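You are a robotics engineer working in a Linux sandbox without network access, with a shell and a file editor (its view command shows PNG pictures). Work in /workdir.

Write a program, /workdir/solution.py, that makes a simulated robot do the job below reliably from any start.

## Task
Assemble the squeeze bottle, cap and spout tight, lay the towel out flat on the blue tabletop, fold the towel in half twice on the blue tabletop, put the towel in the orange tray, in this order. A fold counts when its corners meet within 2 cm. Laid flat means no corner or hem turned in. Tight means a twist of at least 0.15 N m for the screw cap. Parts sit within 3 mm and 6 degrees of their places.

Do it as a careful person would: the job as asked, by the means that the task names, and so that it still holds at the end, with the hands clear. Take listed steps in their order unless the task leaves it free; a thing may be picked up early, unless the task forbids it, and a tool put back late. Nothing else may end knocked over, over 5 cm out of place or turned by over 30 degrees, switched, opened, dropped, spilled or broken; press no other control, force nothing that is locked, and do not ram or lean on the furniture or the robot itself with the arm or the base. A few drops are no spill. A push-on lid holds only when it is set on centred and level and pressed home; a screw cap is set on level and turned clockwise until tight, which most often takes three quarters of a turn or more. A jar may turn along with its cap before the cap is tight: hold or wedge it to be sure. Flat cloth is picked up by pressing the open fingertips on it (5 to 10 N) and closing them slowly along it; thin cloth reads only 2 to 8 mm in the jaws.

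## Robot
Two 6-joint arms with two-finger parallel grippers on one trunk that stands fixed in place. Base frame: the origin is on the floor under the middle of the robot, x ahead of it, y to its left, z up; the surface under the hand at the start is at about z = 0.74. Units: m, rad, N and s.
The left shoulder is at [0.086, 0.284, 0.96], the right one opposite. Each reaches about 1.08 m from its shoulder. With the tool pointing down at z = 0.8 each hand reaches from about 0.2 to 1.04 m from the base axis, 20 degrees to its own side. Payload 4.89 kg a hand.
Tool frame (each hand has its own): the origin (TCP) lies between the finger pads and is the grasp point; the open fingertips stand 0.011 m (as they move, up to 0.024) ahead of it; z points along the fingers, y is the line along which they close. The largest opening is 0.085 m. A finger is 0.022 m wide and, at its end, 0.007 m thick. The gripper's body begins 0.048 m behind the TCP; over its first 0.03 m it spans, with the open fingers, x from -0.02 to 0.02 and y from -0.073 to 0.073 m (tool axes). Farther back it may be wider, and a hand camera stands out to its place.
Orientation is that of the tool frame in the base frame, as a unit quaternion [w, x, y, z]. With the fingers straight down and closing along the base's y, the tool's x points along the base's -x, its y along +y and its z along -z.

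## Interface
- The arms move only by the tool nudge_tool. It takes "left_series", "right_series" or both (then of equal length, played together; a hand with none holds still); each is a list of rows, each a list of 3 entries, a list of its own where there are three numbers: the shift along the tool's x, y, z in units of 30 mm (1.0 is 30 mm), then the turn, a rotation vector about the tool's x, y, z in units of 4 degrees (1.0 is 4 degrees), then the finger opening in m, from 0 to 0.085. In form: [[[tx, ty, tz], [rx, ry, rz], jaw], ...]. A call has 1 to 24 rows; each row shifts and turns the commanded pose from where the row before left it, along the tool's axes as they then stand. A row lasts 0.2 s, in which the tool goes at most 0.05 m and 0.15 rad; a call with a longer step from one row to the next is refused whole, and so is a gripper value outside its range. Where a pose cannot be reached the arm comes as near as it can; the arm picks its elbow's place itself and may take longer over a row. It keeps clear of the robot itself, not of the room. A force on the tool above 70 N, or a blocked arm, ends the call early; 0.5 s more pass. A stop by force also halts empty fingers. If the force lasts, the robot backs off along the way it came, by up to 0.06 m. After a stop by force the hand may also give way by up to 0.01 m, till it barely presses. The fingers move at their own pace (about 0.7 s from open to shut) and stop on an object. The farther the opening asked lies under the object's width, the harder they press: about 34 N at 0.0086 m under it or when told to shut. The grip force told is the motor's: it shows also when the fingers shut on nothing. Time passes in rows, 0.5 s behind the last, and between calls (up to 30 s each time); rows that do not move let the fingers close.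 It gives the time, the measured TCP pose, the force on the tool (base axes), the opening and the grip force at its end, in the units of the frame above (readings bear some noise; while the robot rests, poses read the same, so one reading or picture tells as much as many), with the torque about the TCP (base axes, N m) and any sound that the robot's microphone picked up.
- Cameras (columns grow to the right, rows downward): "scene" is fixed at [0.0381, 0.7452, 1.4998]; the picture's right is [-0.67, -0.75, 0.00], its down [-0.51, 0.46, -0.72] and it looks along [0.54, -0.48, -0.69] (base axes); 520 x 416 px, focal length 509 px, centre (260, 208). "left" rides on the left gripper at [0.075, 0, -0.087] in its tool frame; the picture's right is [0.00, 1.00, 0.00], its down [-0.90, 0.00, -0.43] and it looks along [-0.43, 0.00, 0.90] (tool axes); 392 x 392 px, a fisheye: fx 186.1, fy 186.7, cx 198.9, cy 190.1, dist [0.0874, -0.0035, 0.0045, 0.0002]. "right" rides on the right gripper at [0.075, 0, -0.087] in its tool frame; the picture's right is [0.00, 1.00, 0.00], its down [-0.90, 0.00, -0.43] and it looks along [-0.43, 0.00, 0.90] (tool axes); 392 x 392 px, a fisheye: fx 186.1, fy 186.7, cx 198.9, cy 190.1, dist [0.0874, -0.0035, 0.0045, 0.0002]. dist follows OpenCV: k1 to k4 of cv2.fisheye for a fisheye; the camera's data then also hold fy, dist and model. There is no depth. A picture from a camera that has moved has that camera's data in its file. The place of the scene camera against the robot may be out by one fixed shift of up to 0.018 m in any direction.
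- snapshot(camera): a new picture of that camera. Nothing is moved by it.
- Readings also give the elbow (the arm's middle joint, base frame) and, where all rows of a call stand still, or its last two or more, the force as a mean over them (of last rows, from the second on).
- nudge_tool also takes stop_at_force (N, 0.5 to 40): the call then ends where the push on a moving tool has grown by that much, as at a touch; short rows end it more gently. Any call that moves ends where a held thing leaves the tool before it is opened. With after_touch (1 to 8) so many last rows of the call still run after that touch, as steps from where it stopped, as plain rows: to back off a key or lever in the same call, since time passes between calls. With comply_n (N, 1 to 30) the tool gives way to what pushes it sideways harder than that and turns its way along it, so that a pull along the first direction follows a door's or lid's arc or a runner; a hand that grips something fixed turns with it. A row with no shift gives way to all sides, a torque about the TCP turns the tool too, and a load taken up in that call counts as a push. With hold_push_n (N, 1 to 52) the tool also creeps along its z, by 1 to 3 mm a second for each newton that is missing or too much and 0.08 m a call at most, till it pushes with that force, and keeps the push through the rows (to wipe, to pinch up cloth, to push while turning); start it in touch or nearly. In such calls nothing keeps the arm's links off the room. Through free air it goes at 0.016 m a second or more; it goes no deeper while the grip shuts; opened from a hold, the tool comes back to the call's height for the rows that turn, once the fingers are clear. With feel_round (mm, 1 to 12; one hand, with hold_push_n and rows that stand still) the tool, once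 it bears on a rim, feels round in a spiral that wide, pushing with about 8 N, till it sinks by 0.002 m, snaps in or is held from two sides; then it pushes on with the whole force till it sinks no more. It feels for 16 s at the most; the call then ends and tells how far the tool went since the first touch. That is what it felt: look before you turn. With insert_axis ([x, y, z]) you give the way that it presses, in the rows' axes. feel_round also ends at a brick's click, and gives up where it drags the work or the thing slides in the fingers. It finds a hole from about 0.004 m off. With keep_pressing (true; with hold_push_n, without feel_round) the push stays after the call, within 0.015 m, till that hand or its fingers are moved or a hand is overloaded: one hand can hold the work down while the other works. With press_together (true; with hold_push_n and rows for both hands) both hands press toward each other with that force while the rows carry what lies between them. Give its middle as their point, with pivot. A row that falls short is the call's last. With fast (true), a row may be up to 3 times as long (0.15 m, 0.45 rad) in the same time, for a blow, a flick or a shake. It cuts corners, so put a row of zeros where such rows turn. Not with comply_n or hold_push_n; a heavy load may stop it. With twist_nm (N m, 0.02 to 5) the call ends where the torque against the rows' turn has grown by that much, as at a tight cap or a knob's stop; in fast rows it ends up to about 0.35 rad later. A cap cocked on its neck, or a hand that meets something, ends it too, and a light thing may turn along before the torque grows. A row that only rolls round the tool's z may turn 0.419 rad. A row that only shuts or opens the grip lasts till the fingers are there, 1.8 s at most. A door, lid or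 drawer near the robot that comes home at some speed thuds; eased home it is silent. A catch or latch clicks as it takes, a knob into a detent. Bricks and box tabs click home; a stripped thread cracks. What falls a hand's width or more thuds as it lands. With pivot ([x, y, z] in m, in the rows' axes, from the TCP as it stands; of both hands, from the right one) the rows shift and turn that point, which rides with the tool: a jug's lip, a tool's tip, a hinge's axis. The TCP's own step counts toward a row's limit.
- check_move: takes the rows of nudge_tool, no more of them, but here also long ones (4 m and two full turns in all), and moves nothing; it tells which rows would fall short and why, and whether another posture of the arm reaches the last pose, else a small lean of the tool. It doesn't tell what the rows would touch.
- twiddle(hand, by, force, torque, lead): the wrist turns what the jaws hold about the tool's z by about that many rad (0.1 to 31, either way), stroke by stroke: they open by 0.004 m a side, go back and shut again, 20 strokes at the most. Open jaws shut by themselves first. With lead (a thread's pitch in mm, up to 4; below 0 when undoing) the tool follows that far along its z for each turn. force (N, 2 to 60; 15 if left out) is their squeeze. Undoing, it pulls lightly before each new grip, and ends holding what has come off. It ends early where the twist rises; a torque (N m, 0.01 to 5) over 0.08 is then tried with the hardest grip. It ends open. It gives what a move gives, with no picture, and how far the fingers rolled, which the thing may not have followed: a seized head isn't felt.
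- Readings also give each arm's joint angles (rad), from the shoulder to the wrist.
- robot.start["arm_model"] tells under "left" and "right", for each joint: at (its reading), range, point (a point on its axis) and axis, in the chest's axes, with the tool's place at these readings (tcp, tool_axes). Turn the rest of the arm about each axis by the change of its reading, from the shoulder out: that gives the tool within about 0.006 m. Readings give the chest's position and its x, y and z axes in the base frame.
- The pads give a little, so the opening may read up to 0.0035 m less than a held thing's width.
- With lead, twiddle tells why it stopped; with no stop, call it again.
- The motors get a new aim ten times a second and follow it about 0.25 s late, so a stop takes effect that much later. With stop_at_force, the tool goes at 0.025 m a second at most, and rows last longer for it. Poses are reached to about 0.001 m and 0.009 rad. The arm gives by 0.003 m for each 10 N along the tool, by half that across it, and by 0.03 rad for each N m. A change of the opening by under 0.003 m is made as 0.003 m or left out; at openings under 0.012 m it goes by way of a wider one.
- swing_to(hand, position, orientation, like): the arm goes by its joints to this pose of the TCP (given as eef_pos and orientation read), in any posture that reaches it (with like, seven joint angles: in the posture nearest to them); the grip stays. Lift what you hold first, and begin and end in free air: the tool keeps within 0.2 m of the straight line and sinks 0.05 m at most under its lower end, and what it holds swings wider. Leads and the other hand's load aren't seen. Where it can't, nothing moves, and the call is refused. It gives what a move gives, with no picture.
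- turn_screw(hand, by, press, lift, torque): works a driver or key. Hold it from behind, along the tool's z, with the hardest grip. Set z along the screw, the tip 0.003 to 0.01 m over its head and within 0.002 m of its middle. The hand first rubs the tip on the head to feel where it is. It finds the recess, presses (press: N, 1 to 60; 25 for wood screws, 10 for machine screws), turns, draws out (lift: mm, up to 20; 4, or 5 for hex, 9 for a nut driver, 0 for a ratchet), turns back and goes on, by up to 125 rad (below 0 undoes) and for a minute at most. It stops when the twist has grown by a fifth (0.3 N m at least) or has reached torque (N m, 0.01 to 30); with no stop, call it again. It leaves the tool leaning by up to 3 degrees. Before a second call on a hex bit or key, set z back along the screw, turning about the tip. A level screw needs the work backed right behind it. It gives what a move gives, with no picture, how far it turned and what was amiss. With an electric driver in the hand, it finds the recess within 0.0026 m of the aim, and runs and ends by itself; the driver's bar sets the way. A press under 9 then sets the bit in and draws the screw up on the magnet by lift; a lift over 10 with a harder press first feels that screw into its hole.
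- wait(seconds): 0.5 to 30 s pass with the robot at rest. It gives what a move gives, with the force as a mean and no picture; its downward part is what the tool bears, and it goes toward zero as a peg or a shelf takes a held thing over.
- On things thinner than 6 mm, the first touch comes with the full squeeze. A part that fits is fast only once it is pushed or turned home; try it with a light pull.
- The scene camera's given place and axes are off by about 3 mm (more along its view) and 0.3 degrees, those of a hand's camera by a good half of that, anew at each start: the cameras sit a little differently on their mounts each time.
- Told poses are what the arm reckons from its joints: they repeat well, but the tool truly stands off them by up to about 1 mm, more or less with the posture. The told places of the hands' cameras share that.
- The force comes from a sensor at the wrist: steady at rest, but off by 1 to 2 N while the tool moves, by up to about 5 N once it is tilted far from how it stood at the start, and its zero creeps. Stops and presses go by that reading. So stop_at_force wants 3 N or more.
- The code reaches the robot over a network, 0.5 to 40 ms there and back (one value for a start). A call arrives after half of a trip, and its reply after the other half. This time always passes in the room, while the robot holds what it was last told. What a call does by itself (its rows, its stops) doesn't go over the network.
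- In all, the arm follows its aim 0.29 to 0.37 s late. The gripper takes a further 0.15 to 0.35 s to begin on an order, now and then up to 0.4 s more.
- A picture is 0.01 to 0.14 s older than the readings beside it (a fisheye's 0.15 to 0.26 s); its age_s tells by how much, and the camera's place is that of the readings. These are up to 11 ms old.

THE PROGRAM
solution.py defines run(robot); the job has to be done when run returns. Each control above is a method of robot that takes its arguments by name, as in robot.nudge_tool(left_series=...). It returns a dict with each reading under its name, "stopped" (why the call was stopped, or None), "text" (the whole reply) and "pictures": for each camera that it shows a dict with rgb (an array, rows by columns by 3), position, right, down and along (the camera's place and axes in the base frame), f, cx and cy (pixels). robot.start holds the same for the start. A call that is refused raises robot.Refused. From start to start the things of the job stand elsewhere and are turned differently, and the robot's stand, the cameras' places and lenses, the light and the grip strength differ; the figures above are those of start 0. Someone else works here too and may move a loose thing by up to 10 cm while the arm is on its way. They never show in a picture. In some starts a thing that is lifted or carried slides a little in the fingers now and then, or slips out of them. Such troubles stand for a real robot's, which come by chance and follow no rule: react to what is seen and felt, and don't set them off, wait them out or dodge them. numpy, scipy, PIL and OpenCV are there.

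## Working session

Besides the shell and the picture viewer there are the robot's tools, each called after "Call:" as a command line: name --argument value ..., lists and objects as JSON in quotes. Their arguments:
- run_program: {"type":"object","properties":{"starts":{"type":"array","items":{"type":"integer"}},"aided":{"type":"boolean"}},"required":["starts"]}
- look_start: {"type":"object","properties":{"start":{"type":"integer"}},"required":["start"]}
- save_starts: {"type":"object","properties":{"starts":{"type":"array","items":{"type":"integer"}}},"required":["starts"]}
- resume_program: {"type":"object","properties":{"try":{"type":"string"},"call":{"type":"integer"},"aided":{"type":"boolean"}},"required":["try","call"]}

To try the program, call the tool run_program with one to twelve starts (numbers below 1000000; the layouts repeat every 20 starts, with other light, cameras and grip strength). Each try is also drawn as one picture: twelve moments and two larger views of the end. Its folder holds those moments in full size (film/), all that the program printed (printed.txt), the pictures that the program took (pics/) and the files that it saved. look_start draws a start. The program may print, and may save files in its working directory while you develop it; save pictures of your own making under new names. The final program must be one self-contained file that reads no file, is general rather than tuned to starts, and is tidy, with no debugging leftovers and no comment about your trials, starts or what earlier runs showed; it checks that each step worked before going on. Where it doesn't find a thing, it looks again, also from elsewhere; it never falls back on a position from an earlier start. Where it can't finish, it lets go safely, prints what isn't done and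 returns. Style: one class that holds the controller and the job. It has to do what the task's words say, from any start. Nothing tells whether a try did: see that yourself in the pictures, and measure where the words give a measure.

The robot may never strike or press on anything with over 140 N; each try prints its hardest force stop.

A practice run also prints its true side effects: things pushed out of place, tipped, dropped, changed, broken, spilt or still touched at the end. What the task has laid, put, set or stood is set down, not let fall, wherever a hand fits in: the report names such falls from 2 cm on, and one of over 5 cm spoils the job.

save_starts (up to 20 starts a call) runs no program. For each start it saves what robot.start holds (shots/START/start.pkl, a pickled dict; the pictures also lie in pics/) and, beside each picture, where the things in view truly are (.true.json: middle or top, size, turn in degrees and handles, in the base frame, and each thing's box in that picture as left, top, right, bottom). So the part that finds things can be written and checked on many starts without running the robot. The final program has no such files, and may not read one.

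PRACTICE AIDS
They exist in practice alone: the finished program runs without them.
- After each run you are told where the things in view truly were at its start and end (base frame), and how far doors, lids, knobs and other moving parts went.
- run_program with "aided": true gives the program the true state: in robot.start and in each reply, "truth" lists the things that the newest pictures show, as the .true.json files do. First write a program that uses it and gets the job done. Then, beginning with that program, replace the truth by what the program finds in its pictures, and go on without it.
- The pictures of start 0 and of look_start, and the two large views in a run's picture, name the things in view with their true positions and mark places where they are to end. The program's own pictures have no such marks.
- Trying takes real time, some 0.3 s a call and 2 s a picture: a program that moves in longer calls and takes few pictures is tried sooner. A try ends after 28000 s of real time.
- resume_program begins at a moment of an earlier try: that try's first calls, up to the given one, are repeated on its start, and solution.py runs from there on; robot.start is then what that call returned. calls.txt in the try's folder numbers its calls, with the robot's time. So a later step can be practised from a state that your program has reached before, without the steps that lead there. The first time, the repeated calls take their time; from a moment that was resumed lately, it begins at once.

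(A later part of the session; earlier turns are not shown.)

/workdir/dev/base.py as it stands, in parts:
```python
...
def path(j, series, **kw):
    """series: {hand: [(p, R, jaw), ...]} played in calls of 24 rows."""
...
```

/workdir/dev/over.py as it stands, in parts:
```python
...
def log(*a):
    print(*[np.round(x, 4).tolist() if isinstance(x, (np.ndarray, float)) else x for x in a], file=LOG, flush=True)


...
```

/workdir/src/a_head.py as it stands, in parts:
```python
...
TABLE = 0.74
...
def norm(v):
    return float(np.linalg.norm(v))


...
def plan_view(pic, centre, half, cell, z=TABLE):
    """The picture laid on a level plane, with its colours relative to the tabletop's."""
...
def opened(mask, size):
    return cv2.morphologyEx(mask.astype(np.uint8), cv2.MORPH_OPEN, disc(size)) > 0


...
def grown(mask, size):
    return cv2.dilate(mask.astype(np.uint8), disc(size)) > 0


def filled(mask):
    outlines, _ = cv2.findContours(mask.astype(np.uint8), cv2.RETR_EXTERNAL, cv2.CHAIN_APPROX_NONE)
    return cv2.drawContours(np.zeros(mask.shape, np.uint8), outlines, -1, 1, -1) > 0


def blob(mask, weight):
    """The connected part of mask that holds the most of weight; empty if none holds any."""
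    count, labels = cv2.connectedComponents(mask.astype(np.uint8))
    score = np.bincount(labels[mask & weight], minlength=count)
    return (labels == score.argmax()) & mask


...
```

```bash
cd /workdir; cat src/d_bottle.py
```

```text
    # ---- finding the bottle and its parts ----

    def look_at(self, name, guess, lying):
        """Look closely near a guess with the left hand. The part as it stands there (or lies, if that may be), or None."""
        hand = "left"
        if name == "spout" and not lying:
            self.travel(hand, within_reach(hand, at(guess, TRAVEL - 0.04) - [0, 0.075, 0]), down(-np.pi / 2))
        else:
            height = TRAVEL + self.hanging() + 0.008 * (name == "bottle") - 0.035 * (name == "cap" and not lying)
            self.travel(hand, within_reach(hand, at(guess, height) + [0.015 + self.hanging() / 4, 0, 0]), down())
        pics, place = [self.picture(hand)], None
        if lying or name in ("tube", "cap"):
            self.shift(hand, at(-0.06 * LEFT, 0), rest=2)
            pics.append(self.picture(hand))
        if name == "bottle":
            place, self.parts = find_top(pics[0], guess) or (None, self.parts)
        elif name == "cap":
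            place = find_raised(pics, guess, LOOSE_CAP, CAP_HOLE)
        elif not lying and name == "tube":
            place = find_raised(pics, guess, LOOSE_TUBE, BORE)
        elif not lying:
            place, self.nozzle = find_spout(pics[0], guess, 0.05) or (None, self.nozzle)
        if place is not None:
            return SimpleNamespace(place=place, up=None)
        return find_lying(pics, LYING[name], guess) if lying else None

    def pinpoint(self, name, guess, lying=False):
        """The part, looked at again until it is where the camera was aimed; or None."""
        for _ in range(4):
            found = self.look_at(name, guess, lying)
            if found is None or norm(found.place - guess) < 0.006:
                return found
            guess = found.place
        return None

    def guesses(self, name):
        """The places to look for a part, and whether it may lie there. The tube stands behind the spout in the holder."""
        for lead in self.leads["spout"] if name == "tube" else ():
            spout = self.pinpoint("spout", lead)
            if spout is not None:
                self.leads["spout"] = [spout.place]
                yield spout.place - 0.046 * toward(self.nozzle), False
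        yield from ((lead, False) for lead in self.leads[name])
        yield from ((lead, True) for lead in likely_places(self.pictures, LYING[name], self.map.open) + self.leads[name])

    def find(self, name, guess=None):
        """Find a part where it was last seen, else look over the table again, in the end with the towel moved."""
        for attempt in range(5):
            for lead, lying in chain([(guess, True)] if guess is not None and not attempt else [], self.guesses(name)):
                found = self.pinpoint(name, lead, lying)
                if found is not None:
                    self.leads[name] = [found.place] if found.up is None else []
                    return found
            if attempt == 2 and not self.held and not self.steadied:
                self.fetch(self.find_towel(self.in_lane(0.22)))
            self.survey()
        raise Lost(f"the {name} is not in sight")

    def standing_bottle(self, parts):
        """The place of the bottle, which has to stand with so many parts on it."""
        found = self.find("bottle")
        if found.up is not None or self.parts != parts:
            raise Failed("the bottle is not as it was")
        return found.place

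    def calibrate(self, neck):
        """Find how the left camera truly sits, from views of the bottle's mouth with the wrist turned."""
        hand, lines, seen = "left", [], []
        for yaw, ahead in ((np.pi / 2, 0.0), (0.0, 0.075), (-np.pi / 2, 0.0)):
            self.go(hand, at(neck, NECK + 0.09) - ahead * down(yaw)[:, 0], down(yaw), rest=2)
            pic = self.picture(hand)
            place = find_mark(pic, neck, NECK, MOUTH, 0.01)
            if place is None:
                return
            slope = (place - pic["position"][:2]) / (pic["position"][2] - NECK)
            lines.append(np.hstack([np.eye(2), -np.column_stack([np.eye(2), slope]) @ self.axes(hand)]))
            seen.append(place)
        solution = np.linalg.lstsq(np.vstack(lines), np.concatenate(seen), rcond=None)[0]
        if norm(solution[2:]) < 0.008:
            self.mount[hand] = self.mount[hand] + solution[2:]
            self.leads["bottle"] = [solution[:2]]

    # ---- handling them ----

    def grasp(self, name, position, axes, size, squeeze=0.0, gap=0.018, within=0.003):
        """Come down on a part of that size with the left hand and shut the fingers on it."""
        hand = "left"
        self.travel(hand, position + 0.04 * UP, axes, size + gap, height=min(TRAVEL, self.pos(hand)[2]), within=0.0006)
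        if self.lower(hand, position[2], step=0.005):
            raise Failed(f"the fingers met something on the way to the {name}")
        self.go(hand, position, axes, within=0.0005)
        self.stand(hand, [size + gap / 3, squeeze, squeeze])
        self.held, self.origin = name, (position, axes)
        if self.width(hand) < squeeze + 0.0015 or abs(self.width(hand) - size) > within:
            self.origin = None
            raise Failed(f"the {name} is not in the fingers")

    def release(self):
        hand = "left"
        self.held = self.origin = None
        self.stand(hand, [min(OPEN, self.width(hand) + 0.016)] * 2)
        self.shift(hand, -0.05 * self.axes(hand)[:, 2], step=0.025, within=1)
        self.rise(TRAVEL, [hand])

    def take(self, name, found):
        """Pick a part up as it stands or lies. Note where its foot is in the hand, and what lean of the tool sets it upright."""
        hand = "left"
        if found.up is None:
            grip, foot, size, squeeze = STANDING[name]
            axes = down(wrist_yaw(found.place, self.nozzle)) if name == "spout" else down()
            if name not in ("tube", "spout"):
                axes = self.roomy_axes(found.place, 0.025 if name == "cap" else 0.05)
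            self.grasp(name, at(found.place, grip), axes, size, squeeze)
            self.foot, self.lean = np.array([0.0, 0.0, grip - foot]), 0.0
        else:
            part = LYING[name]
            axes, grip = leaned(down(heading(-found.up)), found.up, part.lean), at(found.place, TABLE + found.base + part.rest)
            self.grasp(name, grip - part.ahead * axes[:, 2], axes, part.size, part.squeeze, gap=0.012)
            foot = grip - part.foot * at(found.up * np.cos(part.slope), np.sin(part.slope))
            self.foot, self.lean = axes.T @ (foot - self.origin[0]), part.lean + np.pi / 2 - part.slope
        self.shift(hand, (0.15 if name == "tube" else 0.014) * UP, step=0.015 if name == "tube" else 0.004)

    def put_aside(self, z, yaw=0.0):
        """Set what the left hand holds down on a free place, with the TCP at z. That place."""
        spot = self.free_spot()
        self.travel("left", at(spot, z + 0.013), down(wrist_yaw(spot, yaw)))
        self.lower("left", z - 0.002, force=3)
        self.release()
        return spot

    def find_free(self, name, guess=None):
        """Find a part. One that is hemmed in, or awkwardly turned, is first carried to a free place."""
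        found = self.find(name, guess)
        crowded = name != "bottle" and (name == "cap" or found.up is not None) and norm(found.place - self.spot) < 0.1
        if crowded:
            self.free_bottle()
            self.survey()
            self.move_bottle(self.free_spot())
            found = self.find(name, found.place)
            self.mark(self.spot, 0.05, True)
        if found.up is None and crowded:
            self.take(name, found)
            guess = self.put_aside(STANDING[name][0])
        elif found.up is not None and (crowded or awkward(found, LYING[name].size)):
            middle, yaw, width = clearest_grip(found)
            squeeze = np.clip(width - 0.012, 0.0, LYING[name].squeeze)
            self.grasp(name, at(middle, TABLE + found.base + TIPS + 0.002), down(yaw), width, squeeze, gap=0.01, within=1)
            spot = self.put_aside(TABLE + TIPS + 0.002, wrap(yaw - heading(-found.up)))
            guess = spot + (self.axes("left") @ down(yaw).T)[:2, :2] @ (found.place - middle)
        else:
            return found
        if crowded:
            self.mark(found.place, 0.03, False)
            self.move_bottle(self.spot)
        return self.find(name, guess)

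    def aim(self, place, z, **options):
        """Bring the foot of the held part, upright, to a place."""
        return self.go("left", at(place, z) - self.upright @ self.foot, self.upright, **options)

    def foot_height(self):
        return (self.pos("left") + self.axes("left") @ self.foot)[2]

    def poise(self, place, z):
        """Turn the held part upright in free air, and bring its foot to that height over a place."""
        self.upright = down()
        if self.lean:
            self.rise(TRAVEL, ["left"])
            self.upright = self.side_axes(at(place, z + norm(self.foot)), self.lean)
            self.aim(place, max(z + 0.06, TABLE + 0.17), turn=0.09)
        self.aim(place, z, step=0.025, within=0.0005, rest=1)

    def sink(self, z, force=4, step=0.002):
        """Lower the held part till its foot is at z at most. True if it met something."""
        return self.lower("left", self.pos("left")[2] + z - self.foot_height(), force, step)

    def feel_in(self):
        """Feel for the hole under the held part."""
        self.stand("left", [self.jaw["left"]] * 4, hold_push_n=8, feel_round=4, insert_axis=(self.upright.T @ -UP).tolist())

    def set_upright(self, name):
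        """Tip a fallen bottle or cap over, a quarter turn at a time and always the same way, till it stands."""
        found = self.find_free(name)
        spot = self.free_spot()
        for _ in range(4):
            if found.up is None:
                return found
            self.take(name, found)
            self.poise(spot, TABLE + 0.012)
            self.sink(TABLE - 0.006, force=3)
            self.release()
            found = self.find(name, spot)
            if found.up is not None and name == "cap":
                found.up = unit(self.upright[:2, 2])
        raise Failed(f"the {name} does not stand")

    def steady_bottle(self, parts):
        """Hold the bottle from the side with the right hand. The place where it then stands."""
        if not self.steadied:
            bottle = self.standing_bottle(parts)
            way = unit(bottle - ARM_BASE["right"])
            axes = leaned(down(heading(way)), way, np.radians(60))
            grip = at(bottle, TABLE + 0.06) - 0.008 * axes[:, 2]
            self.steadied = True
            self.move({"right": (grip + at(-0.07 * way, 0.15), axes, OPEN)}, {"right": (grip + at(-0.07 * way, 0),)}, rest=1)
            if self.go("right", grip, step=0.005, stop_at_force=4):
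                raise Failed("the holding hand met something")
            self.stand("right", [0.07, 0.06, 0.05, 0.05])
            if self.width("right") < 0.051:
                raise Failed("the bottle is not in the holding hand")
        return self.standing_bottle(parts)

    def free_bottle(self):
        if self.steadied:
            back = self.pos("right") - 0.07 * at(unit(self.axes("right")[:2, 2]), 0)
            self.stand("right", [max(0.06, self.jaw["right"]), OPEN, OPEN])
            self.move({"right": (back,)}, {"right": (at(back, TABLE + 0.21),)}, step=0.02)
            self.go("right", *self.parked("right"))
            self.steadied = False

    def clear_hands(self):
        """Put back what the left hand still holds, and take both hands off the work."""
        if self.origin and self.width("left") > 0.002:
            position, axes = self.origin
            self.travel("left", position + (0.02 + 0.7 * self.hanging()) * UP, axes)
            self.lower("left", position[2], force=3)
        self.release()
        self.free_bottle()

    # ---- assembling the bottle ----

    def move_bottle(self, spot):
        """Carry the bottle to a spot, by its neck or its tight cap."""
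        hand, found = "left", self.find("bottle")
        if found.up is not None:
            raise Failed("the bottle has fallen over")
        if norm(spot - found.place) < 0.01:
            return
        via = self.low_way(found.place, spot)
        self.take("capped bottle" if self.parts == 2 else "bottle", found)
        way, height = ([found.place, spot], 0.15) if via is None else ([via, spot], 0.014)
        self.move(*[{hand: (at(p, TABLE + height + self.foot[2]),)} for p in way], {hand: (at(spot, TABLE + 0.012 + self.foot[2]),)}, step=0.025, rest=1)
        self.sink(TABLE - 0.006, force=3, step=0.003)
        self.release()
        self.mark(found.place, 0.05, False)
        self.mark(spot, 0.035, True)
        self.leads["bottle"] = [spot]

    def fit_tube(self):
        if not self.mount["left"].any():
            self.calibrate(self.leads["bottle"][0])
        self.take("tube", self.find_free("tube"))
        neck = self.standing_bottle(0)
        self.poise(neck, NECK + 0.011)
        if self.aim(neck, NECK - 0.094, step=0.005, stop_at_force=3):
            raise Failed("the tube has missed the neck")
        self.aim(neck, NECK - 0.099, within=0.0005)
        self.sink(NECK - 0.121)
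        if self.foot_height() > NECK - 0.11:
            self.feel_in()
        self.release()

    def fit_cap(self):
        hand, found = "left", self.set_upright("cap")
        self.take("cap", found)
        self.mark(found.place, 0.025, False)
        neck = self.steady_bottle(1)
        self.poise(neck, NECK + 0.01)
        self.sink(NECK - 0.018)
        self.origin = None
        self.stand(hand, [0.0] * 4, hold_push_n=6)
        self.play({hand: [[[0, 0, 0], [0, 0, 2.0], 0.0]] * 8}, hold_push_n=6, twist_nm=0.3)
        self.screw_cap(neck)

    def screw_cap(self, neck):
        """Turn the held cap till the twist rises, and make sure that it has gone all the way down."""
        replies = (self.call("twiddle", hand="left", by=24, force=15, torque=0.25, lead=3)["text"] for _ in range(3))
        firm = any("torque asked" in text or "too hard" in text for text in replies)
        self.release()
        self.tight = firm and self.cap_is_down(neck)

    def cap_is_down(self, neck):
        """Whether the cap's top, felt with shut fingertips, is where a tight cap has it."""
        self.travel("left", at(neck, TIGHT_CAP + TIPS + 0.025), down(), 0.0)
        self.lower("left", TIGHT_CAP + TIPS - 0.006, step=0.002)
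        top = self.pos("left")[2] - TIPS
        self.rise(TRAVEL, ["left"])
        return abs(top - TIGHT_CAP) < 0.003

    def mend_cap(self):
        """Tighten a cap that is down on its thread; take any other off, for a fresh start."""
        hand, neck = "left", self.steady_bottle(2)
        seated = self.cap_is_down(neck)
        self.grasp("cap", at(neck, TIGHT_CAP + 0.011), down(), STANDING["cap"][2])
        self.origin = None
        if seated:
            return self.screw_cap(neck)
        if self.shift(hand, 0.02 * UP, step=0.002, stop_at_force=5):
            self.call("twiddle", hand=hand, by=-15, force=30, lead=-3)
            raise Failed("the cap is cocked")
        self.free_bottle()
        self.leads["cap"] = [self.put_aside(STANDING["cap"][0] - 0.005)]

    def fit_spout(self):
        hand, found = "left", self.find_free("spout")
        if found.up is None:
            axis = toward(self.nozzle)
            self.places["holder"] = SimpleNamespace(middle=found.place - 0.023 * axis, axis=axis, length=0.084, width=0.052, height=HOLDER)
        self.take("spout", found)
        self.poise(self.steady_bottle(2), TIGHT_CAP + 0.009)
        self.sink(TIGHT_CAP - 0.015)
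        for feel in (False, True):
            if feel:
                self.feel_in()
            self.heard = []
            self.sink(TIGHT_CAP - 0.022, force=18, step=0.0012)
            self.shift(hand, 0.002 * UP, step=0.002, within=1)
            if "snap" in str(self.heard) or self.shift(hand, 0.012 * UP, step=0.001, stop_at_force=4):
                self.snapped = True
                self.release()
                return self.free_bottle()
        raise Failed("the spout has not snapped in")

    def do_bottle(self):
        """Look at the bottle, take the step that it is ready for, and look again."""
        for _ in range(20):
            try:
                found = self.find("bottle")
                if found.up is not None:
                    self.set_upright("bottle")
                    self.survey()
                elif self.parts == 3:
                    self.done[0] = self.snapped
                    break
                elif self.parts == 2 and not self.tight:
                    self.mend_cap()
                elif self.spot is None or norm(found.place - self.spot) > 0.025:
                    self.spot = self.work_spot(found.place)
                    self.move_bottle(self.spot)
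                else:
                    (self.fit_tube, self.fit_cap, self.fit_spout)[self.parts]()
            except Failed as error:
                self.note("mishap", error)
                self.clear_hands()
                self.survey()
        if not self.done[0]:
            raise Failed("the bottle does not come together")
```

```bash
cd /workdir; cat src/e_towel.py; cat dev/over.py dev/tw.py dev/bt.py dev/f1.py dev/y8.py dev/mk.sh dev/wsum.sh dev/fsum.sh
```

```text
    # ---- seeing the towel ----

    def look_down(self, centre):
        """A picture from high above a place, taken with the nearer hand while the other is parked."""
        hand, other = ("right", "left") if centre[1] < self.lane() + 0.15 else ("left", "right")
        self.rise(TABLE + 0.17)
        self.move({hand: (within_reach(hand, at(centre, TABLE + 0.28) + [0.075, 0, 0]), down(), OPEN), other: self.parked(other)}, rest=1)
        return self.picture(hand)

    def see_towel(self, centre):
        """The towel's shape as seen from above a place, or None if it isn't near there."""
        view = plan_view(self.look_down(centre), centre, 0.40, 0.001)
        depth = view.xy[..., 0] - self.edge
        pale = view.seen & (depth > 0.003) & (depth < 0.45) & (view.warm > 0.19) & (view.green < 0.5) & ~grown(view.orange, 4)
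        tray = behind(view, self.places["tray"])
        pale &= ~tray | hull(opened(tray & pale & (view.warm < 0.6) & (view.light > 0), 5))
        if "holder" in self.places:
            pale &= ~behind(view, self.places["holder"])
        mask = filled(blob(opened(pale, 4), opened(view.red, 5) & ~grown(view.orange, 15)))
        return measure_towel(view, mask) if mask.sum() > 5000 else None

    def find_towel(self, expected):
        """See the towel from above its middle, wherever it lies."""
        for centre in (expected, self.in_lane(0.18), self.places["tray"].middle, self.in_lane(0.18) + 0.3 * LEFT):
            towel = self.see_towel(centre)
            if towel is not None and (abs(towel.middle - centre) > [0.13, 0.1]).any():
                towel = self.see_towel(towel.middle)
            if towel is not None:
                return towel
        raise Lost("the towel is not in sight")

    def folds_in(self, towel):
        """0 for a towel that lies flat, 1 and 2 for one that is neatly folded so often, else None."""
        if towel.fill < 0.93 or towel.blunt > 0.02 or towel.rim[:, 0].min() < self.edge + 0.012:
            return None
        if towel.depth > TOWEL_SHORT - 0.006 and hem_lies_out(towel, -1) and hem_lies_out(towel, 1):
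            return 0
        if abs(towel.depth - TOWEL_SHORT / 2 - 0.004) < 0.009 and hem_lies_out(towel, -1):
            return 1
        if abs(towel.depth - TOWEL_LONG / 2 - 0.009) < 0.012 and abs(towel.breadth - TOWEL_SHORT / 2 - 0.006) < 0.013:
            return 2
        return None

    def note(self, *a):
        pass

    # ---- handling cloth ----

    def pair(self, middle, left, half, height, pitch=0.0):
        """A station with the hands side by side along left, shutting across it, the fingertips at that height.

        The cameras stand outward, hands that are close together lean apart, and pitch swings the fingertips back.
        """
        lean = np.clip(2.3 * (0.12 - half), 0.0, 0.25)
        axes = {h: leaned(leaned(down(heading(-SIDE[h] * left)), -SIDE[h] * left, lean), across(left), pitch) for h in HANDS}
        return {h: (at(middle + SIDE[h] * half * left, TABLE + height) - TIPS * r[:, 2], r) for h, r in axes.items()}

    def between(self, right, left):
        """A station with the fingertips on the table at two spots."""
        return self.pair((left + right) / 2, unit(left - right), norm(left - right) / 2, 0.0)

    def in_lane(self, depth):
        return np.array([self.edge + depth, self.lane()])

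    def half_span(self):
        tips = [self.pos(h) + TIPS * self.axes(h)[:, 2] for h in HANDS]
        return norm(tips[0] - tips[1]) / 2

    def press(self, station, opening):
        """Bring the fingertips down on the cloth at a station that has them on the table."""
        self.move({h: (at(p, max(self.pos(h)[2], TABLE + 0.1)), r, opening) for h, (p, r) in station.items()},
                  {h: (p + 0.025 * UP,) for h, (p, r) in station.items()}, rest=1, within=0.002)
        self.move({h: (p + 0.004 * UP, r) for h, (p, r) in station.items()}, step=0.005, stop_at_force=5)

    def pinch(self, station, opening, push, least=0.001):
        """Press the open fingers on the cloth and shut them along it: narrow and light for the top layer, wide for two.

        A hand that catches too little smooths it back and tries harder.
        """
        self.press(station, opening)
        hands, jaws = list(station), [opening] * 5
        for harder in (0, 4, 8):
            jaws += [*np.arange(jaws[-1], 0.001, -0.005), 0, 0, 0]
            for part in (jaws[:-16], jaws[-16:]) if len(jaws) > 24 else (jaws,):
                self.play({h: [[[0, 0, 0], [0, 0, 0], float(w)] for w in part] for h in hands}, hold_push_n=push + harder)
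            self.note("pinched", [self.width(h) for h in station])
            hands = [h for h in station if self.width(h) < least]
            if not hands:
                return
            opening += 0.005
            jaws = [*np.arange(0.015, opening, 0.005), opening, opening, opening]
        raise Failed("the towel is not in the fingers")

    def scoop(self, hand, spot, inward):
        """Pin all layers at a spot with one finger, and sweep their edge against it with the other, which is tilted down to the table."""
        opening, axes = 0.042, leaned(down(heading(across(inward))), inward, 0.17)
        self.press({hand: (at(spot - inward * opening / 2, TABLE + 0.002) - TIPS * axes[:, 2], axes)}, opening)
        sense = np.sign(axes[:2, 1] @ inward)
        gaps = [*[opening] * 4, *np.repeat(np.arange(opening, 0.0115, -0.005), 2), 0.005, 0.005, 0.005]
        self.play({hand: [[[0, float(sense * (old - new) / 2 / 0.03), 0], [0, 0, 0], float(new if new > 0.01 else 0.0)]
                          for old, new in zip([opening] + gaps, gaps)]}, hold_push_n=8)
        self.note("scooped", self.width(hand))
        self.go(hand, self.pos(hand) + 0.02 * UP + at(0.01 * inward, 0), step=0.01, rest=2)
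        self.note("lifted", self.width(hand))
        self.expect_cloth([hand], 0.0035)

    def expect_cloth(self, hands, least=0.001):
        if any(self.width(h) < least for h in hands):
            raise Failed("the towel is not in the fingers")

    def let_go(self, hands, outward, opening=0.045):
        """Open the fingers away from the cloth's body and lift them off."""
        start = {h: self.pos(h) for h in hands}
        self.move(*[{h: (start[h] + at(outward, 0) * w / 2, None, w) for h in hands} for w in (0.014, 0.024, 0.034, opening)], rest=3, within=1)
        self.move({h: (self.pos(h) + 0.08 * UP,) for h in hands}, step=0.02, within=1)

    def part_hands(self):
        """Draw hands that are close together apart, as far as they come."""
        way = (self.pos("left") - self.pos("right"))[:2]
        if norm(way) < 0.2:
            step = at(0.02 * unit(unit(way) + LEFT), 0.01)
            self.play({h: self.rows(h, [(self.pos(h) + k * step * [SIDE[h], SIDE[h], 1], self.axes(h), self.jaw[h]) for k in (1, 2, 3)]) for h in HANDS})

    def lay(self, half, path, step=0.014):
        """Lay down what hangs from both hands along a path of (depth, aside, height, pitch) in the lane."""
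        stations = [self.pair(self.in_lane(depth) + aside * LEFT, LEFT, half, height, pitch) for depth, aside, height, pitch in path]
        self.move(stations[0], step=0.025, rest=4)
        self.expect_cloth(HANDS)
        self.move(*stations[1:], step=step)
        self.let_go(HANDS, (np.sign(path[-1][0] - path[0][0]), 0), 0.03 if path[-1][3] else 0.045)

    def set_down(self):
        """Put whatever cloth is held up down in the lane and open the hands."""
        holding = [h for h in HANDS if 0.001 < self.width(h) < 0.02 and self.pos(h)[2] > TABLE + 0.06]
        idle = [h for h in HANDS if h not in holding]
        if any(self.width(h) < 0.025 for h in idle):
            self.move({h: (None, None, max(0.05, self.jaw[h])) for h in idle}, rest=1, within=1)
        if not holding:
            self.part_hands()
        self.rise(TABLE + 0.17, idle)
        if len(holding) == 2:
            half = self.half_span()
            self.move(self.pair(self.in_lane(0.10), LEFT, half, 0.2), self.pair(self.in_lane(0.28), LEFT, half, 0.012), step=0.02)
        elif holding:
            hand, side = holding[0], SIDE[holding[0]] * LEFT
            self.move({idle[0]: self.parked(idle[0]), hand: (within_reach(hand, at(self.pos(hand), TABLE + 0.33)),)}, step=0.03)
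            self.move({hand: (at(self.in_lane(0.2) - 0.08 * side, TABLE + 0.33), down(heading(-side)))},
                      {hand: (at(self.in_lane(0.2) + 0.19 * side, TABLE + TIPS + 0.012),)}, step=0.02)
        if holding:
            self.let_go(holding, (0, 0))

    # ---- laying the towel out ----

    def spread(self, towel):
        """One step toward a towel that lies flat in the lane."""
        in_tray = inside(self.places["tray"], towel.view.xy[towel.mask]).mean()
        far = max(towel.corners[1, s][0] for s in (-1, 1)) - self.edge
        if in_tray > 0.03 or abs(towel.rim[:, 1] - self.lane()).max() > 0.34:
            return self.fetch(towel)
        if hem_lies_out(towel, 1) and towel.spread > 0.72 and far < TOWEL_SHORT - 0.015:
            return self.slide(towel)
        end, loose = -self.held_end, None
        pieces = stripe_pieces(towel, self.edge) if self.misses < 2 else []
        whole = sorted((p for p in pieces if p.length > TOWEL_LONG - 0.016), key=lambda p: p.end != end)
        if whole or (pieces and (pieces[0].steep or self.slack < -0.015)):
            piece = (whole or pieces)[0]
            end, station = piece.end, self.between(piece.right, piece.left)
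        else:
            loose = self.doubled if self.short_passes > 1 else None
            station = self.choose_spots(towel, end, loose)
        if station is None:
            return self.fetch(towel)
        self.note("hang", end, bool(whole), loose)
        half = self.hang(station, 0.35 if loose else 0.30)
        self.slack, self.passes = TOWEL_LONG / 2 - INSET - half, self.passes + 1
        self.note("slack", self.slack)
        if loose:
            self.last_loose, self.short_passes = loose, 0
            path = sideways_path(end, SIDE[loose], self.slack)
        else:
            self.short_passes = self.short_passes + 1 if self.slack > 0.012 and towel.spread > 0.6 else 0
            self.doubled = max(HANDS, key=lambda h: self.width(h) - 0.003 * (h == self.last_loose) - 0.0002 * SIDE[h])
            end *= -1 if self.passes % 7 == 6 else 1
            path = hem_path(end, overhang=bool(whole) and towel.spread > 0.75)
        self.held_end = end
        self.lay(min(half, TOWEL_LONG / 2 - INSET + 0.005), path, step=0.02)

    def fetch(self, towel):
        """Bring a towel that lies astray into the lane with one hand."""
        inmost = cv2.distanceTransform(towel.mask.astype(np.uint8), cv2.DIST_L2, 5) * towel.view.cell
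        points = towel.view.xy[inmost >= min(0.03, inmost.max())]
        spot = points[np.linalg.norm(points - self.in_lane(0.2), axis=1).argmin()]
        hand = "left" if spot[1] > self.lane() else "right"
        self.move({h: self.parked(h) for h in HANDS})
        self.pinch({hand: (at(spot, TABLE + TIPS), down())}, 0.035, 3)
        self.shift(hand, 0.1 * UP)
        self.set_down()

    def choose_spots(self, towel, end, loose):
        """A station on two spots toward the near (-1) or far (1) end, clear of the corners and well inside the loose side."""
        view = towel.view
        usable = view.xy[..., 0] > self.edge + 0.04
        stripes, body = towel.stripes & ~grown(~view.red, 9), ~grown(~towel.mask, 51 + 10 * ((self.passes + self.misses) % 3))
        for area, ahead in ((stripes, end), (body, end), (body, 0), (towel.mask, 0))[self.misses % 4 > 1:]:
            points = view.xy[area & usable]
            if not len(points):
                continue
            ways = {"right": (ahead, -0.8 - 0.4 * np.sin(2.0 * (self.passes + self.misses))), "left": (0.6 * ahead, 1.0)}
            ends = {h: farthest(points, ways[h]) for h in HANDS}
            span = norm(ends["left"] - ends["right"])
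            insets = {h: np.clip(span - 0.22, 0.025, 0.11) if h == loose else np.clip((span - 0.14) / 2, 0.005, 0.025) for h in HANDS}
            points = points[np.all([np.linalg.norm(points - ends[h], axis=1) > insets[h] for h in HANDS], axis=0)]
            if not len(points):
                continue
            spots = {h: farthest(points, ways[h], 0.01) for h in HANDS}
            apart = spots["left"] - spots["right"]
            if apart[1] < 0.115:
                continue
            station = self.between(spots["right"], spots["left"])
            for h in HANDS if area is stripes else ():
                along = fit_line(view.xy[towel.stripes & (np.linalg.norm(view.xy - spots[h], axis=-1) < 0.028)])[1]
                limit = min(0.8, 6 * (norm(apart) - 0.115))
                twist = np.clip(wrap(2 * (heading(along) - heading(apart))) / 2, -limit, limit)
                station[h] = station[h][0], turned(UP, twist) @ station[h][1]
            return station
        return None

    def hang(self, station, height):
        """Lift the towel by two spots and pull them taut. Half the distance between them."""
        self.misses += 1
        self.pinch(station, 0.035, 3)
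        self.misses = 0
        middle = self.in_lane(0.2)
        self.move({h: (self.pos(h) + 0.05 * UP,) for h in HANDS}, self.pair(middle, LEFT, self.half_span() - 0.005, height), step=0.03, rest=1)
        self.move(self.pair(middle, LEFT, TOWEL_LONG / 2 + 0.01, height), step=0.003, stop_at_force=3)
        return self.half_span() - 0.002

    def slide(self, towel):
        """Press shut fingers on the far corners and draw the towel away from the edge, which unrolls what trails."""
        c = towel.corners
        along = unit(c[1, 1] - c[1, -1])
        station = self.between(*[c[1, s] + 0.03 * across(along) - s * 0.016 * along for s in (-1, 1)])
        half = norm(station["left"][0] - station["right"][0]) / 2 + 0.002
        goal = self.pair(self.in_lane(TOWEL_SHORT + 0.008), LEFT, half, 0.0)
        self.note("slide")
        self.press(station, 0.0)
        self.play({h: [[[0, 0, 0], [0, 0, 0], 0.0]] * 4 for h in HANDS}, hold_push_n=4)
        ways = {h: self.axes(h).T @ at(goal[h][0] - station[h][0], 0) for h in HANDS}
        count = int(np.clip(max(map(norm, ways.values())) / 0.006, 1, 24))
        self.play({h: [[(ways[h] / count / 0.03).tolist(), [0, 0, 0], 0.0]] * count for h in HANDS}, hold_push_n=4)
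        self.move({h: (self.pos(h) + 0.05 * UP,) for h in HANDS}, step=0.02)

    # ---- folding and stowing ----

    def fold_lengthwise(self, towel):
        """Lift the towel along its middle so that the halves hang together, and lay them down."""
        c = towel.corners
        right, left = ((c[-1, s] + c[1, s]) / 2 for s in (-1, 1))
        middle, along, half = (left + right) / 2, unit(left - right), norm(left - right) / 2 - 0.012
        self.passes = 0
        self.pinch(self.pair(middle, along, half, 0.0), 0.04, 7)
        length = TOWEL_SHORT / 2 - 0.018
        self.move(self.pair(middle, along, half, length + 0.03), step=0.015)
        self.lay(half + 0.001, trailing_path(0.03, 0.225, length))

    def fold_across(self, towel):
        """Lift the strip across its middle, turn it a quarter in the air and draw it onto the table over the front edge.

        The fingers end pitched back, since a sharp bend at their tips would leave the lower half short.
        """
        half, length, sense = 0.059, TOWEL_LONG / 2 - 0.022, 1 if self.lane() < 0.01 else -1
        middle = np.mean(list(towel.corners.values()), axis=0) + 0.004 * towel.far + sense * 0.003 * towel.left
        angle = np.pi / 2 - sense * (np.pi / 2 - max(0.02, np.arctan2(sense * towel.far[1], towel.far[0])))
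        lines = [toward(a) for a in np.linspace(angle, np.pi / 2, 7)]
        self.move(self.pair(middle, LEFT, 0.2, 0.15), self.pair(middle, lines[0], 0.1, 0.12))
        self.pinch(self.pair(middle, lines[0], half, 0.0), 0.06, 13, least=0.003)
        self.move(*[self.pair(p, line, half, length + 0.04) for p, line in zip(np.linspace(middle, self.in_lane(0.04), 7), lines)], step=0.015, turn=0.08)
        self.lay(half, [(-0.07, 0, length + 0.04, 0), (-0.07, 0, 0.10, 0.15), (-0.02, 0, 0.05, 0.45), (0.04, 0, 0.035, 0.5), (0.15, 0, 0.03, 0.55), (0.24, 0, 0.016, 0.62)])
        self.move(self.pair(self.in_lane(0.2), LEFT, 0.12, 0.15))

    def put_in_tray(self, towel):
        """Take the folded towel by the middle of its last crease and draw it over the table's edge and the rim into the tray."""
        self.locate_tray()
        hand, tray, c = "right", self.places["tray"], towel.corners
        inward = across(unit(c[1, 1] - c[1, -1]))
        spot = (c[1, 1] + c[1, -1]) / 2 + 0.028 * inward
        self.scoop(hand, spot, inward)
        axes = down(heading(across(-tray.axis)))
        edge = min(-0.18, (self.edge - tray.middle[0]) / tray.axis[0])
        path = [(edge - 0.07, 0.25, 0), (edge - 0.07, 0.08, 0.3), (edge + 0.02, 0.045, 0.2), (-0.175, 0.085, 0.1), (-0.13, 0.085, 0),
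                (-0.07, 0.05, 0), (0.06, 0.04, 0), (0.083, 0.018, 0)]
        poses = [(at(tray.middle + along * tray.axis, TABLE + height), leaned(axes, -tray.axis, pitch)) for along, height, pitch in path]
        stations = [{hand: (tips - TIPS * r[:, 2], r)} for tips, r in poses]
        self.move({hand: (at(spot + 0.10 * inward, TABLE + TIPS + 0.185),)}, {hand: (at(spot + 0.12 * inward, TABLE + TIPS + 0.25),)},
                  stations[0], step=0.018, rest=3)
        self.expect_cloth([hand])
        self.move(*stations[1:], step=0.012)
        self.let_go([hand], tray.axis, 0.04)

    def do_towel(self):
        """Look, take the step that the towel is ready for, and look again; start over where a fold is not neat."""
        reached, expected = None, self.in_lane(0.22)
        for _ in range(45):
            try:
                self.set_down()
                towel = self.find_towel(expected)
                folds, expected = self.folds_in(towel), self.in_lane(0.18)
                reached = None if folds and (reached is None or folds > reached + 1) else folds
                self.note("folds", reached, towel.depth, towel.breadth, towel.fill, towel.blunt)
                self.done[1:] = [reached is not None, reached == 2, reached == 2 and bool(inside(self.places["tray"], towel.rim).all())]
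                if all(self.done[1:]):
                    return
                {None: self.spread, 0: self.fold_lengthwise, 1: self.fold_across, 2: self.put_in_tray}[reached](towel)
                if reached == 2:
                    expected = self.places["tray"].middle
            except Failed as error:
                self.note("mishap", error)
        raise Failed("the towel does not come right")


import pickle, sys, time, traceback
LOG = open("log.txt", "w")
NAMES = {"bottle": "squeeze bottle", "tube": "dip tube", "cap": "screw cap", "spout": "spout", "seated tube": "dip tube", "tight cap": "screw cap"}


def log(*a):
    print(*[np.round(x, 4).tolist() if isinstance(x, (np.ndarray, float)) else x for x in a], file=LOG, flush=True)


class Dev(Job):
    n = 0
    truth = {}
    calls = 0
    last = {}

    def call(self, name, **a):
        r = super().call(name, **a)
        self.calls += 1
        for t in r.get("truth") or []:
            self.truth[t["name"]] = t
        if name not in ("snapshot", "check_move"):
            extra = [l for l in r["text"].split("\n") if not l.startswith(("left_", "right_", "time", "chest", "left joints", "right joints", "truth", "stops so"))]
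            print(self.calls, name, "t=%.1f" % r["time"], {k: v for k, v in a.items() if "series" not in k},
                  *["| %s %s F%s T%s w%.4f" % (h[0], r[h + "_eef_pos"], r[h + "_force"], r[h + "_wrist_torque"], r[h + "_grip_width"]) for h in HANDS if h + "_series" in a or a.get("hand") == h or name == "wait"],
                  extra, file=open("trace.txt", "a"))
            for l in extra:
                if l.startswith("heard"): log("  ", self.calls, l)
        return r

    def picture(self, hand):
        pic = super().picture(hand)
        pickle.dump(dict(pic=pic, truth=dict(self.truth), hand=hand, pos=self.pos(hand), axes=self.axes(hand), edge=self.edge), open("p%03d.pkl" % self.calls, "wb"))
        for n in ("squeeze bottle", "dip tube", "screw cap", "spout", "dip tube holder"):
            t = self.truth.get(n)
            if t:
                c = np.array(t["centre"]); old = self.last.get(n)
                if old is not None and (norm(c - old[0]) > 0.0018 or abs(t["tilt"] - old[1]) > 1):
                    rel = self.axes("left").T @ (c - self.pos("left"))
                    log("     ", self.calls, n, c, "tilt", t["tilt"], *(("inhand", (rel * 1000).round(1)) if norm(rel) < 0.09 and self.width("left") < 0.04 else ()))
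                    old = None
                if old is None: self.last[n] = (c, t["tilt"])
        return pic

    def note(self, *a):
        log("  ", self.calls, *a)

    def find(self, name, *a, **k):
        f = super().find(name, *a, **k)
        t = self.truth.get(NAMES[name])
        if f.up is not None:
            log(" lying", self.calls, name, f.place, round(np.degrees(heading(f.up))), "base", f.base, "score", float(f.score), t and (t["centre"], t["tilt"]))
        elif t:
            c = np.array(t["centre"][:2]); y = np.radians(t["yaw"])
            if name == "spout": c = c - 0.0085 * np.array([np.cos(y), np.sin(y)])
            log(" locate", self.calls, name, self.parts if name == "bottle" else "", "err", ((f.place - c) * 1000).round(1))
        return f

    def cap_is_down(self, place):
        z = super().cap_is_down(place); log("  cap down", z); return z

    def feel_in(self):
        z = self.foot_height(); super().feel_in()
        log("  feel", self.calls, z, self.foot_height(), [l for l in self.now["text"].split("\n") if not l.startswith(("left", "right", "time", "chest", "truth"))])

    def side_axes(self, *a):
        r = super().side_axes(*a); log("  side", round(np.degrees(heading(r[:2, 2])))); return r

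    def survey(self, *a, **k):
        super().survey(*a, **k)
        log(" survey", self.calls, "edge", self.edge, "tray", self.places["tray"].middle, {k: np.round(v, 3).tolist() for k, v in self.leads.items()})
        cv2.imwrite("things%03d.png" % self.calls, self.map.things.astype(np.uint8) * 255)

    def calibrate(self, *a):
        super().calibrate(*a)
        log(" mount", self.mount["left"] * 1000)

    def draw(self, view, name, pts=(), rim=None, text="", crop=None, corners=True):
        o = view.rgb[..., ::-1].copy()
        px = lambda p: (int((view.xy[0, 0, 1] - p[1]) / view.cell), int((view.xy[0, 0, 0] - p[0]) / view.cell))
        if rim is not None:
            for p in rim[::4]: o[px(p)[1], px(p)[0]] = (0, 255, 255)
        for p in pts: cv2.drawMarker(o, px(p), (255, 0, 0), cv2.MARKER_CROSS, 12, 1)
        if "towel" in self.truth and corners:
            for p in self.truth["towel"]["own_corners"]: cv2.circle(o, px(p), 4, (0, 200, 0), 1)
        if crop: o = o[crop[0]:-crop[0], crop[1]:-crop[1]].copy()
        cv2.putText(o, text, (130, 14), 0, 0.45, (0, 255, 255))
        cv2.imwrite(name + ".png", o)


class Tw(Dev):
    def setup(self):
        T = {t["name"]: t for t in self.robot.start["truth"]}
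        self.truth.update(T)
        if "blue tabletop" not in T or "tray" not in T:
            self.call("snapshot", camera="scene")
            T = self.truth
        tx, ty, _ = T["blue tabletop"]["top"]
        self.edge = tx - 0.36
        self.places["tray"] = SimpleNamespace(middle=np.array([tx - .11, ty - .365]), axis=np.array([1., 0]), length=.3, width=.225, height=.035)
        if "dip tube holder" in T:
            t = T["dip tube holder"]; y = np.radians(t["yaw"])
            self.places["holder"] = SimpleNamespace(middle=np.array(t["centre"][:2]), axis=np.array([np.cos(y), np.sin(y)]), length=.084, width=.052, height=.05)

    def note(self, *a):
        log("  ", self.calls, *a)

    def see_towel(self, *a, **k):
        t = super().see_towel(*a, **k)
        if t:
            tr = self.truth.get("towel")
            c = t.corners
            text = ""
            if tr:
                own = np.array(tr["own_corners"])
                gaps = [round(norm(own[i] - own[k]) * 1000) for i in range(4) for k in range(i) if norm(own[i] - own[k]) < .1]
                text = "%s %s %s" % (tr.get("lies_open"), tr.get("top_z"), gaps)
                log("see", self.calls, "t", round(self.now["time"]), text, ((own - own.mean(0)) * 1000).round().astype(int).tolist() if len(gaps) == 6 else own[:, 2])
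            self.draw(t.view, "m%03d" % self.calls, c.values(), None, text, (195, 110))
        return t

    def shot(self, tag=""):
        pic = self.call("snapshot", camera="scene")["pictures"]["scene"]
        cv2.imwrite("s%03d%s.png" % (self.calls, tag), pic["rgb"][..., ::-1])


def guarded(j, f):
    try:
        f()
    except Exception:
        log('EXC', traceback.format_exc().split(chr(10))[-2], [f.name + ':%d' % f.lineno for f in traceback.extract_tb(sys.exc_info()[2])])
    j.cap = 1e9
    j.call("snapshot", camera="scene")


def peek(j, hand, spot, toward, tag, dist=0.07):
    R = leaned(down(heading(toward)), toward, np.radians(35))
    p = at(spot, TABLE + 0.06) - at(toward, 0) * dist
    j.move({hand: (at(p, TABLE + 0.15), R, OPEN)}, {hand: (p,)}, rest=1)
    pic = j.picture(hand)
    cv2.imwrite("k%03d%s.png" % (j.calls, tag), pic["rgb"][..., ::-1])
    log(" peek", tag, j.calls, j.now["time"], j.truth["towel"]["own_corners"], j.truth["towel"]["top_z"])


def helpers(j, h="left"):
    last = {}
    def tell(tag):
        pic = j.picture(h)
        cv2.imwrite("s%03d_%s.png" % (j.calls, tag), pic["rgb"][..., ::-1])
        log(tag, j.calls, "pos", j.pos(h), "w", j.width(h), "F", j.force(h), "T", j.now["left_wrist_torque"], "q6", j.now["left_joint angles"][-1], j.now.get("stopped") or "")
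        for n in ("squeeze bottle", "dip tube", "screw cap", "spout", "dip tube holder"):
            t = j.truth.get(n)
            if t:
                d = [v for k, v in t.items() if k not in ("name", "box", "size")]
                if last.get(n) != d: log("     ", n, d)
                last[n] = d
    def exact(p, R, jaw=None):
        j.go(h, p, R, jaw, rest=2)
        if norm(j.pos(h) - p) > 0.0004: j.go(h, p, R, rest=2)
    return tell, exact


class Stop(Exception):
    pass


class F1(Tw):
    cap = 800

    def find_towel(self, expected):
        t = super().find_towel(expected)
        if self.now["time"] - self.robot.start["time"] > self.cap: raise Stop("cap")
        return t

    def survey(self):
        if self.now["time"] - self.robot.start["time"] > self.cap: raise Stop("cap")
        super().survey()

    def do_bottle(self):
        super().do_bottle()
        log("BOTTLE", self.calls, self.now["time"], self.done, self.tight, [(self.truth[n]["centre"], self.truth[n]["tilt"]) for n in ("squeeze bottle", "dip tube", "screw cap", "spout") if n in self.truth])

    def fold_across(self, towel):
        super().fold_across(towel)
        self.cap = min(self.cap, self.now["time"] + 70) if self.cap == 800 else self.cap


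def run(robot):
    j = F1(robot)
    def f():
        j.run()
        log("END", j.now["time"], j.done)
    guarded(j, f)


class Stop(Exception):
    pass


class T2(Tw):
    cap = 430
    def find_towel(self, expected):
        t = super().find_towel(expected)
        if self.now["time"] - self.robot.start["time"] > self.cap: raise Stop("cap")
        return t

    def fold_across(self, towel):
        super().fold_across(towel)
        self.cap = min(self.cap, self.now["time"] + 20)

    def lay(self, half, path, **k):
        if False:
            log("  reach", self.can_reach(*[self.pair(self.in_lane(d), LEFT, half, h, p) for d, a, h, p in path]))
        super().lay(half, path, **k)


def run(robot):
    j = T2(robot); j.setup()
    def f():
        j.do_towel()
        log("END", j.now["time"])
    guarded(j, f)
#!/bin/bash
# mk.sh x1 -> solution.py = src/*.py + dev/over.py + dev/bt.py + dev/x1.py
cd /workdir; cat src/[a-f]_*.py dev/over.py dev/bt.py dev/tw.py dev/$1.py > solution.py; python3 -m py_compile solution.py; date +%H:%M:%S
#!/bin/bash
for d in runs/$1_start${2:-*}; do echo "== ${d##*start}"; grep -vE 'tilt|^ *(locate|mount|survey)' $d/log.txt | sed -E 's/np.float64//g; s/\[0\.[67][0-9]*, 0\.[67][0-9]*, 0\.[67][0-9]*, 0\.[67][0-9]*\]//; s/^ +[0-9]* ?//; s/folds None.*/-/; s/0\.00([0-9]+)/.\1/g; s/pinched /p/; s/ None//; s/\[.guarded.*//; s/ \[\] */ /; s/hang /h/; s/slack (-?0\.[0-9]{0,3})[0-9]*/s\1/; s/True/T/g; s/False/F/g; s/, /,/g; s/^(track|TEST)/@\1/; s/^(see.*) \[\[.*\]\]$/\1/' | tr '\n' ';' | sed 's/;see /\n/g; s/;@/\n   /g' | cut -c1-${3:-150}; echo; done
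#!/bin/bash
# one compact block a start: bottle mishaps, then one line a look at the towel
for d in runs/$1_start${2:-*}; do echo "== ${d##*start}"; sed '/^BOTTLE/,$d' $d/log.txt | grep -E 'mishap|lying|feel|False|EXC' | cut -c1-130; sed -n '/^BOTTLE/,$p' $d/log.txt | grep -vE '^ *(locate|mount|survey)|tilt' | sed -E 's/np.float64//g; s/\[0\.[67][0-9]*, 0\.[67][0-9]*, 0\.[67][0-9]*, 0\.[67][0-9]*\]//; s/^ +[0-9]* ?//; s/folds None.*/-/; s/0\.00([0-9]+)/.\1/g; s/pinched /p/; s/ None//; s/\[.guarded.*//; s/ \[\] */ /; s/^(BOTTLE [0-9]+ [0-9.]+).*/\1/; s/ \[\[.*\]\]$//; s/hang /h/; s/slack (-?0\.[0-9]{0,3})[0-9]*/s\1/; s/True/T/g; s/False/F/g' | tr '\n' ';' | sed 's/;see /\n/g' | cut -c1-200; echo; done
```

```bash
cd /workdir; cat > dev/tcheck.py <<'EOF'
import glob, pickle, sys, re
exec(open('src/a_head.py').read())
rows=[]
for d in sorted(glob.glob('runs/04[019]_start*')+glob.glob('runs/05[0-3]_start*')):
    try: L=open(d+'/log.txt').read().split('\n')
    except: continue
    for i,l in enumerate(L):
        m=re.match(r'see (\d+) t (\d+) (\S+) (\S+) (\[.*?\])',l)
        if not m: continue
        gaps=eval(m.group(5))
        nxt=[x for x in L[i+1:i+3] if 'folds' in x]
        if not nxt: continue
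        f=nxt[0].split()
        depth,br=float(f[3]),float(f[4])
        if 0.19<depth<0.28 and br<0.24:
            rows.append((d,int(m.group(1)),gaps,f[2:]))
            print(d[5:],m.group(1),m.group(4),max(gaps) if len(gaps)==6 else gaps,f[2:])
pickle.dump(rows,open('tmp/folded.pkl','wb'))
EOF
python3 dev/tcheck.py
```

```text
040_start0 118 0.76 9 ['2', '0.2311', '0.1635', '0.9735', '0.0103']
040_start2 79 0.759 7 ['2', '0.2297', '0.164', '0.9698', '0.0098']
040_start8 150 0.759 21 ['2', '0.2288', '0.1641', '0.9798', '0.0108']
041_start12 84 0.755 8 ['2', '0.2305', '0.1657', '0.9773', '0.0082']
041_start13 88 0.765 22 ['2', '0.2272', '0.1692', '0.9649', '0.0097']
041_start2 76 0.761 7 ['2', '0.2279', '0.1642', '0.9755', '0.0104']
041_start8 82 0.771 [7, 9] ['None', '0.266', '0.205', '0.7862', '0.0484']
049_start101 199 0.76 8 ['2', '0.2287', '0.1635', '0.975', '0.0085']
049_start101 217 0.764 19 ['2', '0.2246', '0.1666', '0.9762', '0.0075']
049_start102 197 0.762 10 ['2', '0.231', '0.168', '0.9736', '0.0104']
049_start102 213 0.757 10 ['2', '0.2257', '0.1681', '0.9783', '0.0099']
049_start104 232 0.76 12 ['2', '0.2315', '0.1675', '0.963', '0.0136']
049_start104 250 0.771 19 ['2', '0.223', '0.166', '0.9833', '0.0095']
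049_start105 230 0.755 7 ['2', '0.2331', '0.1662', '0.9707', '0.009']
049_start105 246 0.768 25 ['2', '0.227', '0.1741', '0.9632', '0.0096']
049_start107 194 0.756 6 ['2', '0.2323', '0.1673', '0.9684', '0.0107']
049_start107 212 0.759 9 ['2', '0.23', '0.166', '0.9943', '0.0086']
049_start108 204 0.762 7 ['2', '0.2319', '0.165', '0.9705', '0.0112']
049_start108 223 0.777 40 ['2', '0.224', '0.167', '0.9702', '0.0098']
049_start110 213 0.77 [5, 27, 77, 82] ['None', '0.262', '0.2117', '0.7875', '0.069']
049_start111 219 0.78 74 ['None', '0.2261', '0.1662', '0.9322', '0.0317']
049_start116 189 0.768 81 ['None', '0.2608', '0.195', '0.8266', '0.0419']
049_start119 222 0.753 7 ['2', '0.228', '0.164', '0.9849', '0.0058']
049_start119 240 0.757 9 ['2', '0.2262', '0.166', '0.9857', '0.0073']
050_start200 92 0.756 11 ['2', '0.232', '0.166', '0.9752', '0.0105']
050_start201 148 0.755 7 ['2', '0.231', '0.1671', '0.9686', '0.0095']
050_start202 101 0.757 8 ['2', '0.2285', '0.1677', '0.9615', '0.011']
050_start205 112 0.756 24 ['None', '0.228', '0.183', '0.9217', '0.0232']
050_start208 89 0.77 89 ['None', '0.23', '0.2112', '0.8529', '0.0551']
050_start209 105 0.754 7 ['2', '0.2288', '0.1651', '0.9863', '0.0073']
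050_start210 98 0.753 17 ['2', '0.2229', '0.1702', '0.9516', '0.0144']
```

```bash
cd /workdir; cat > dev/tcheck2.py <<'EOF'
import glob, pickle, sys, re, os
exec(open('src/a_head.py').read())
items=[]
for f in sorted(glob.glob('runs/04[019]_start*/p*.pkl')+glob.glob('runs/05[0-9]_start*/p*.pkl')+glob.glob('runs/03[6-9]_start*/p*.pkl')):
    n=os.path.basename(f)[1:4]
    if not os.path.exists(os.path.dirname(f)+'/m'+n+'.png'): continue
    d=pickle.load(open(f,'rb'))
    t=d['truth'].get('towel')
    if not t: continue
    own=np.array(t['own_corners'])
    g=max(norm(own[i]-own[k]) for i in range(4) for k in range(i))
    if g<0.1 and own[:,2].max()<0.8:
        items.append((f,round(g*1000),t['top_z'], own.mean(0)))
        print(f,round(g*1000),t['top_z'],own.mean(0).round(3))
pickle.dump(items,open('tmp/folded.pkl','wb'))
EOF
python3 dev/tcheck2.py | wc -l; python3 - <<'EOF'
import pickle
it=pickle.load(open('/workdir/tmp/folded.pkl','rb'))
print([(f[5:-4].replace('_start','_'),g) for f,g,z,c in it])
EOF
```

```text
52
[('036_2/p002', 20), ('036_2/p033', 20), ('037_13/p159', 28), ('037_13/p174', 19), ('037_5/p146', 48), ('037_5/p160', 40), ('037_5/p263', 78), ('037_6/p081', 18), ('037_6/p096', 12), ('037_8/p080', 38), ('037_8/p094', 30), ('040_0/p118', 9), ('040_0/p133', 34), ('040_2/p079', 7), ('040_2/p092', 15), ('040_8/p150', 21), ('040_8/p167', 30), ('041_12/p084', 8), ('041_12/p100', 17), ('041_13/p088', 22), ('041_13/p104', 17), ('041_2/p076', 7), ('041_2/p093', 54), ('049_101/p199', 8), ('049_101/p217', 19), ('049_102/p197', 10), ('049_102/p213', 10), ('049_104/p232', 12), ('049_104/p250', 19), ('049_105/p230', 7), ('049_105/p246', 25), ('049_107/p194', 6), ('049_107/p212', 9), ('049_108/p204', 7), ('049_108/p223', 40), ('049_111/p219', 74), ('049_116/p189',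 81), ('049_119/p222', 7), ('049_119/p240', 9), ('050_200/p092', 11), ('050_200/p114', 7), ('050_201/p148', 7), ('050_201/p170', 12), ('050_202/p101', 8), ('050_202/p123', 14), ('050_205/p112', 24), ('050_208/p089', 89), ('050_209/p105', 7), ('050_209/p127', 10), ('050_210/p098', 17), ('050_210/p108', 17), ('051_116/p030', 7)]
```

```bash
cd /workdir; cat > dev/tcheck3.py <<'EOF'
import glob, pickle, sys, re, os
exec(open('src/a_head.py').read())
items=pickle.load(open('tmp/folded.pkl','rb'))
items=[i for i in items if not i[0].startswith(('runs/036','runs/037'))]
items.sort(key=lambda i:i[1])
tiles=[]
for f,g,z,c in items:
    d=pickle.load(open(f,'rb')); own=np.array(d['truth']['towel']['own_corners'])
    v=plan_view(d['pic'],c[:2]+[0.10,0.0],0.17,0.001,TABLE+0.004)
    # centre on towel
    m=filled(blob(opened(v.seen&(v.warm>0.19)&(v.green<0.5)&~grown(v.orange,4),4),opened(v.red,5)&~grown(v.orange,15)))
    v=plan_view(d['pic'],v.xy[m].mean(0),0.15,0.001,TABLE+0.004)
    o=v.rgb[...,::-1].copy()
    px=lambda p:(int((v.xy[0,0,1]-p[1])/v.cell),int((v.xy[0,0,0]-p[0])/v.cell))
    for k,p in enumerate(own): cv2.circle(o,px(p),2,[(0,200,0),(255,0,0),(0,0,0),(255,0,255)][k],-1)
    cv2.putText(o,f[5:-4].replace('_start','_')+' %d'%g,(35,14),0,0.45,(0,255,255))
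    tiles.append(o[:,25:-25])
def save(t,name,cols=6):
    while len(t)%cols: t=t+[np.zeros_like(t[0])]
    cv2.imwrite(name,np.vstack([np.hstack(t[i:i+cols]) for i in range(0,len(t),cols)]))
save(tiles[-18:],'tmp/bad.png'); save(tiles[:24],'tmp/good.png')
EOF
python3 dev/tcheck3.py
```

```text
(no output)
```

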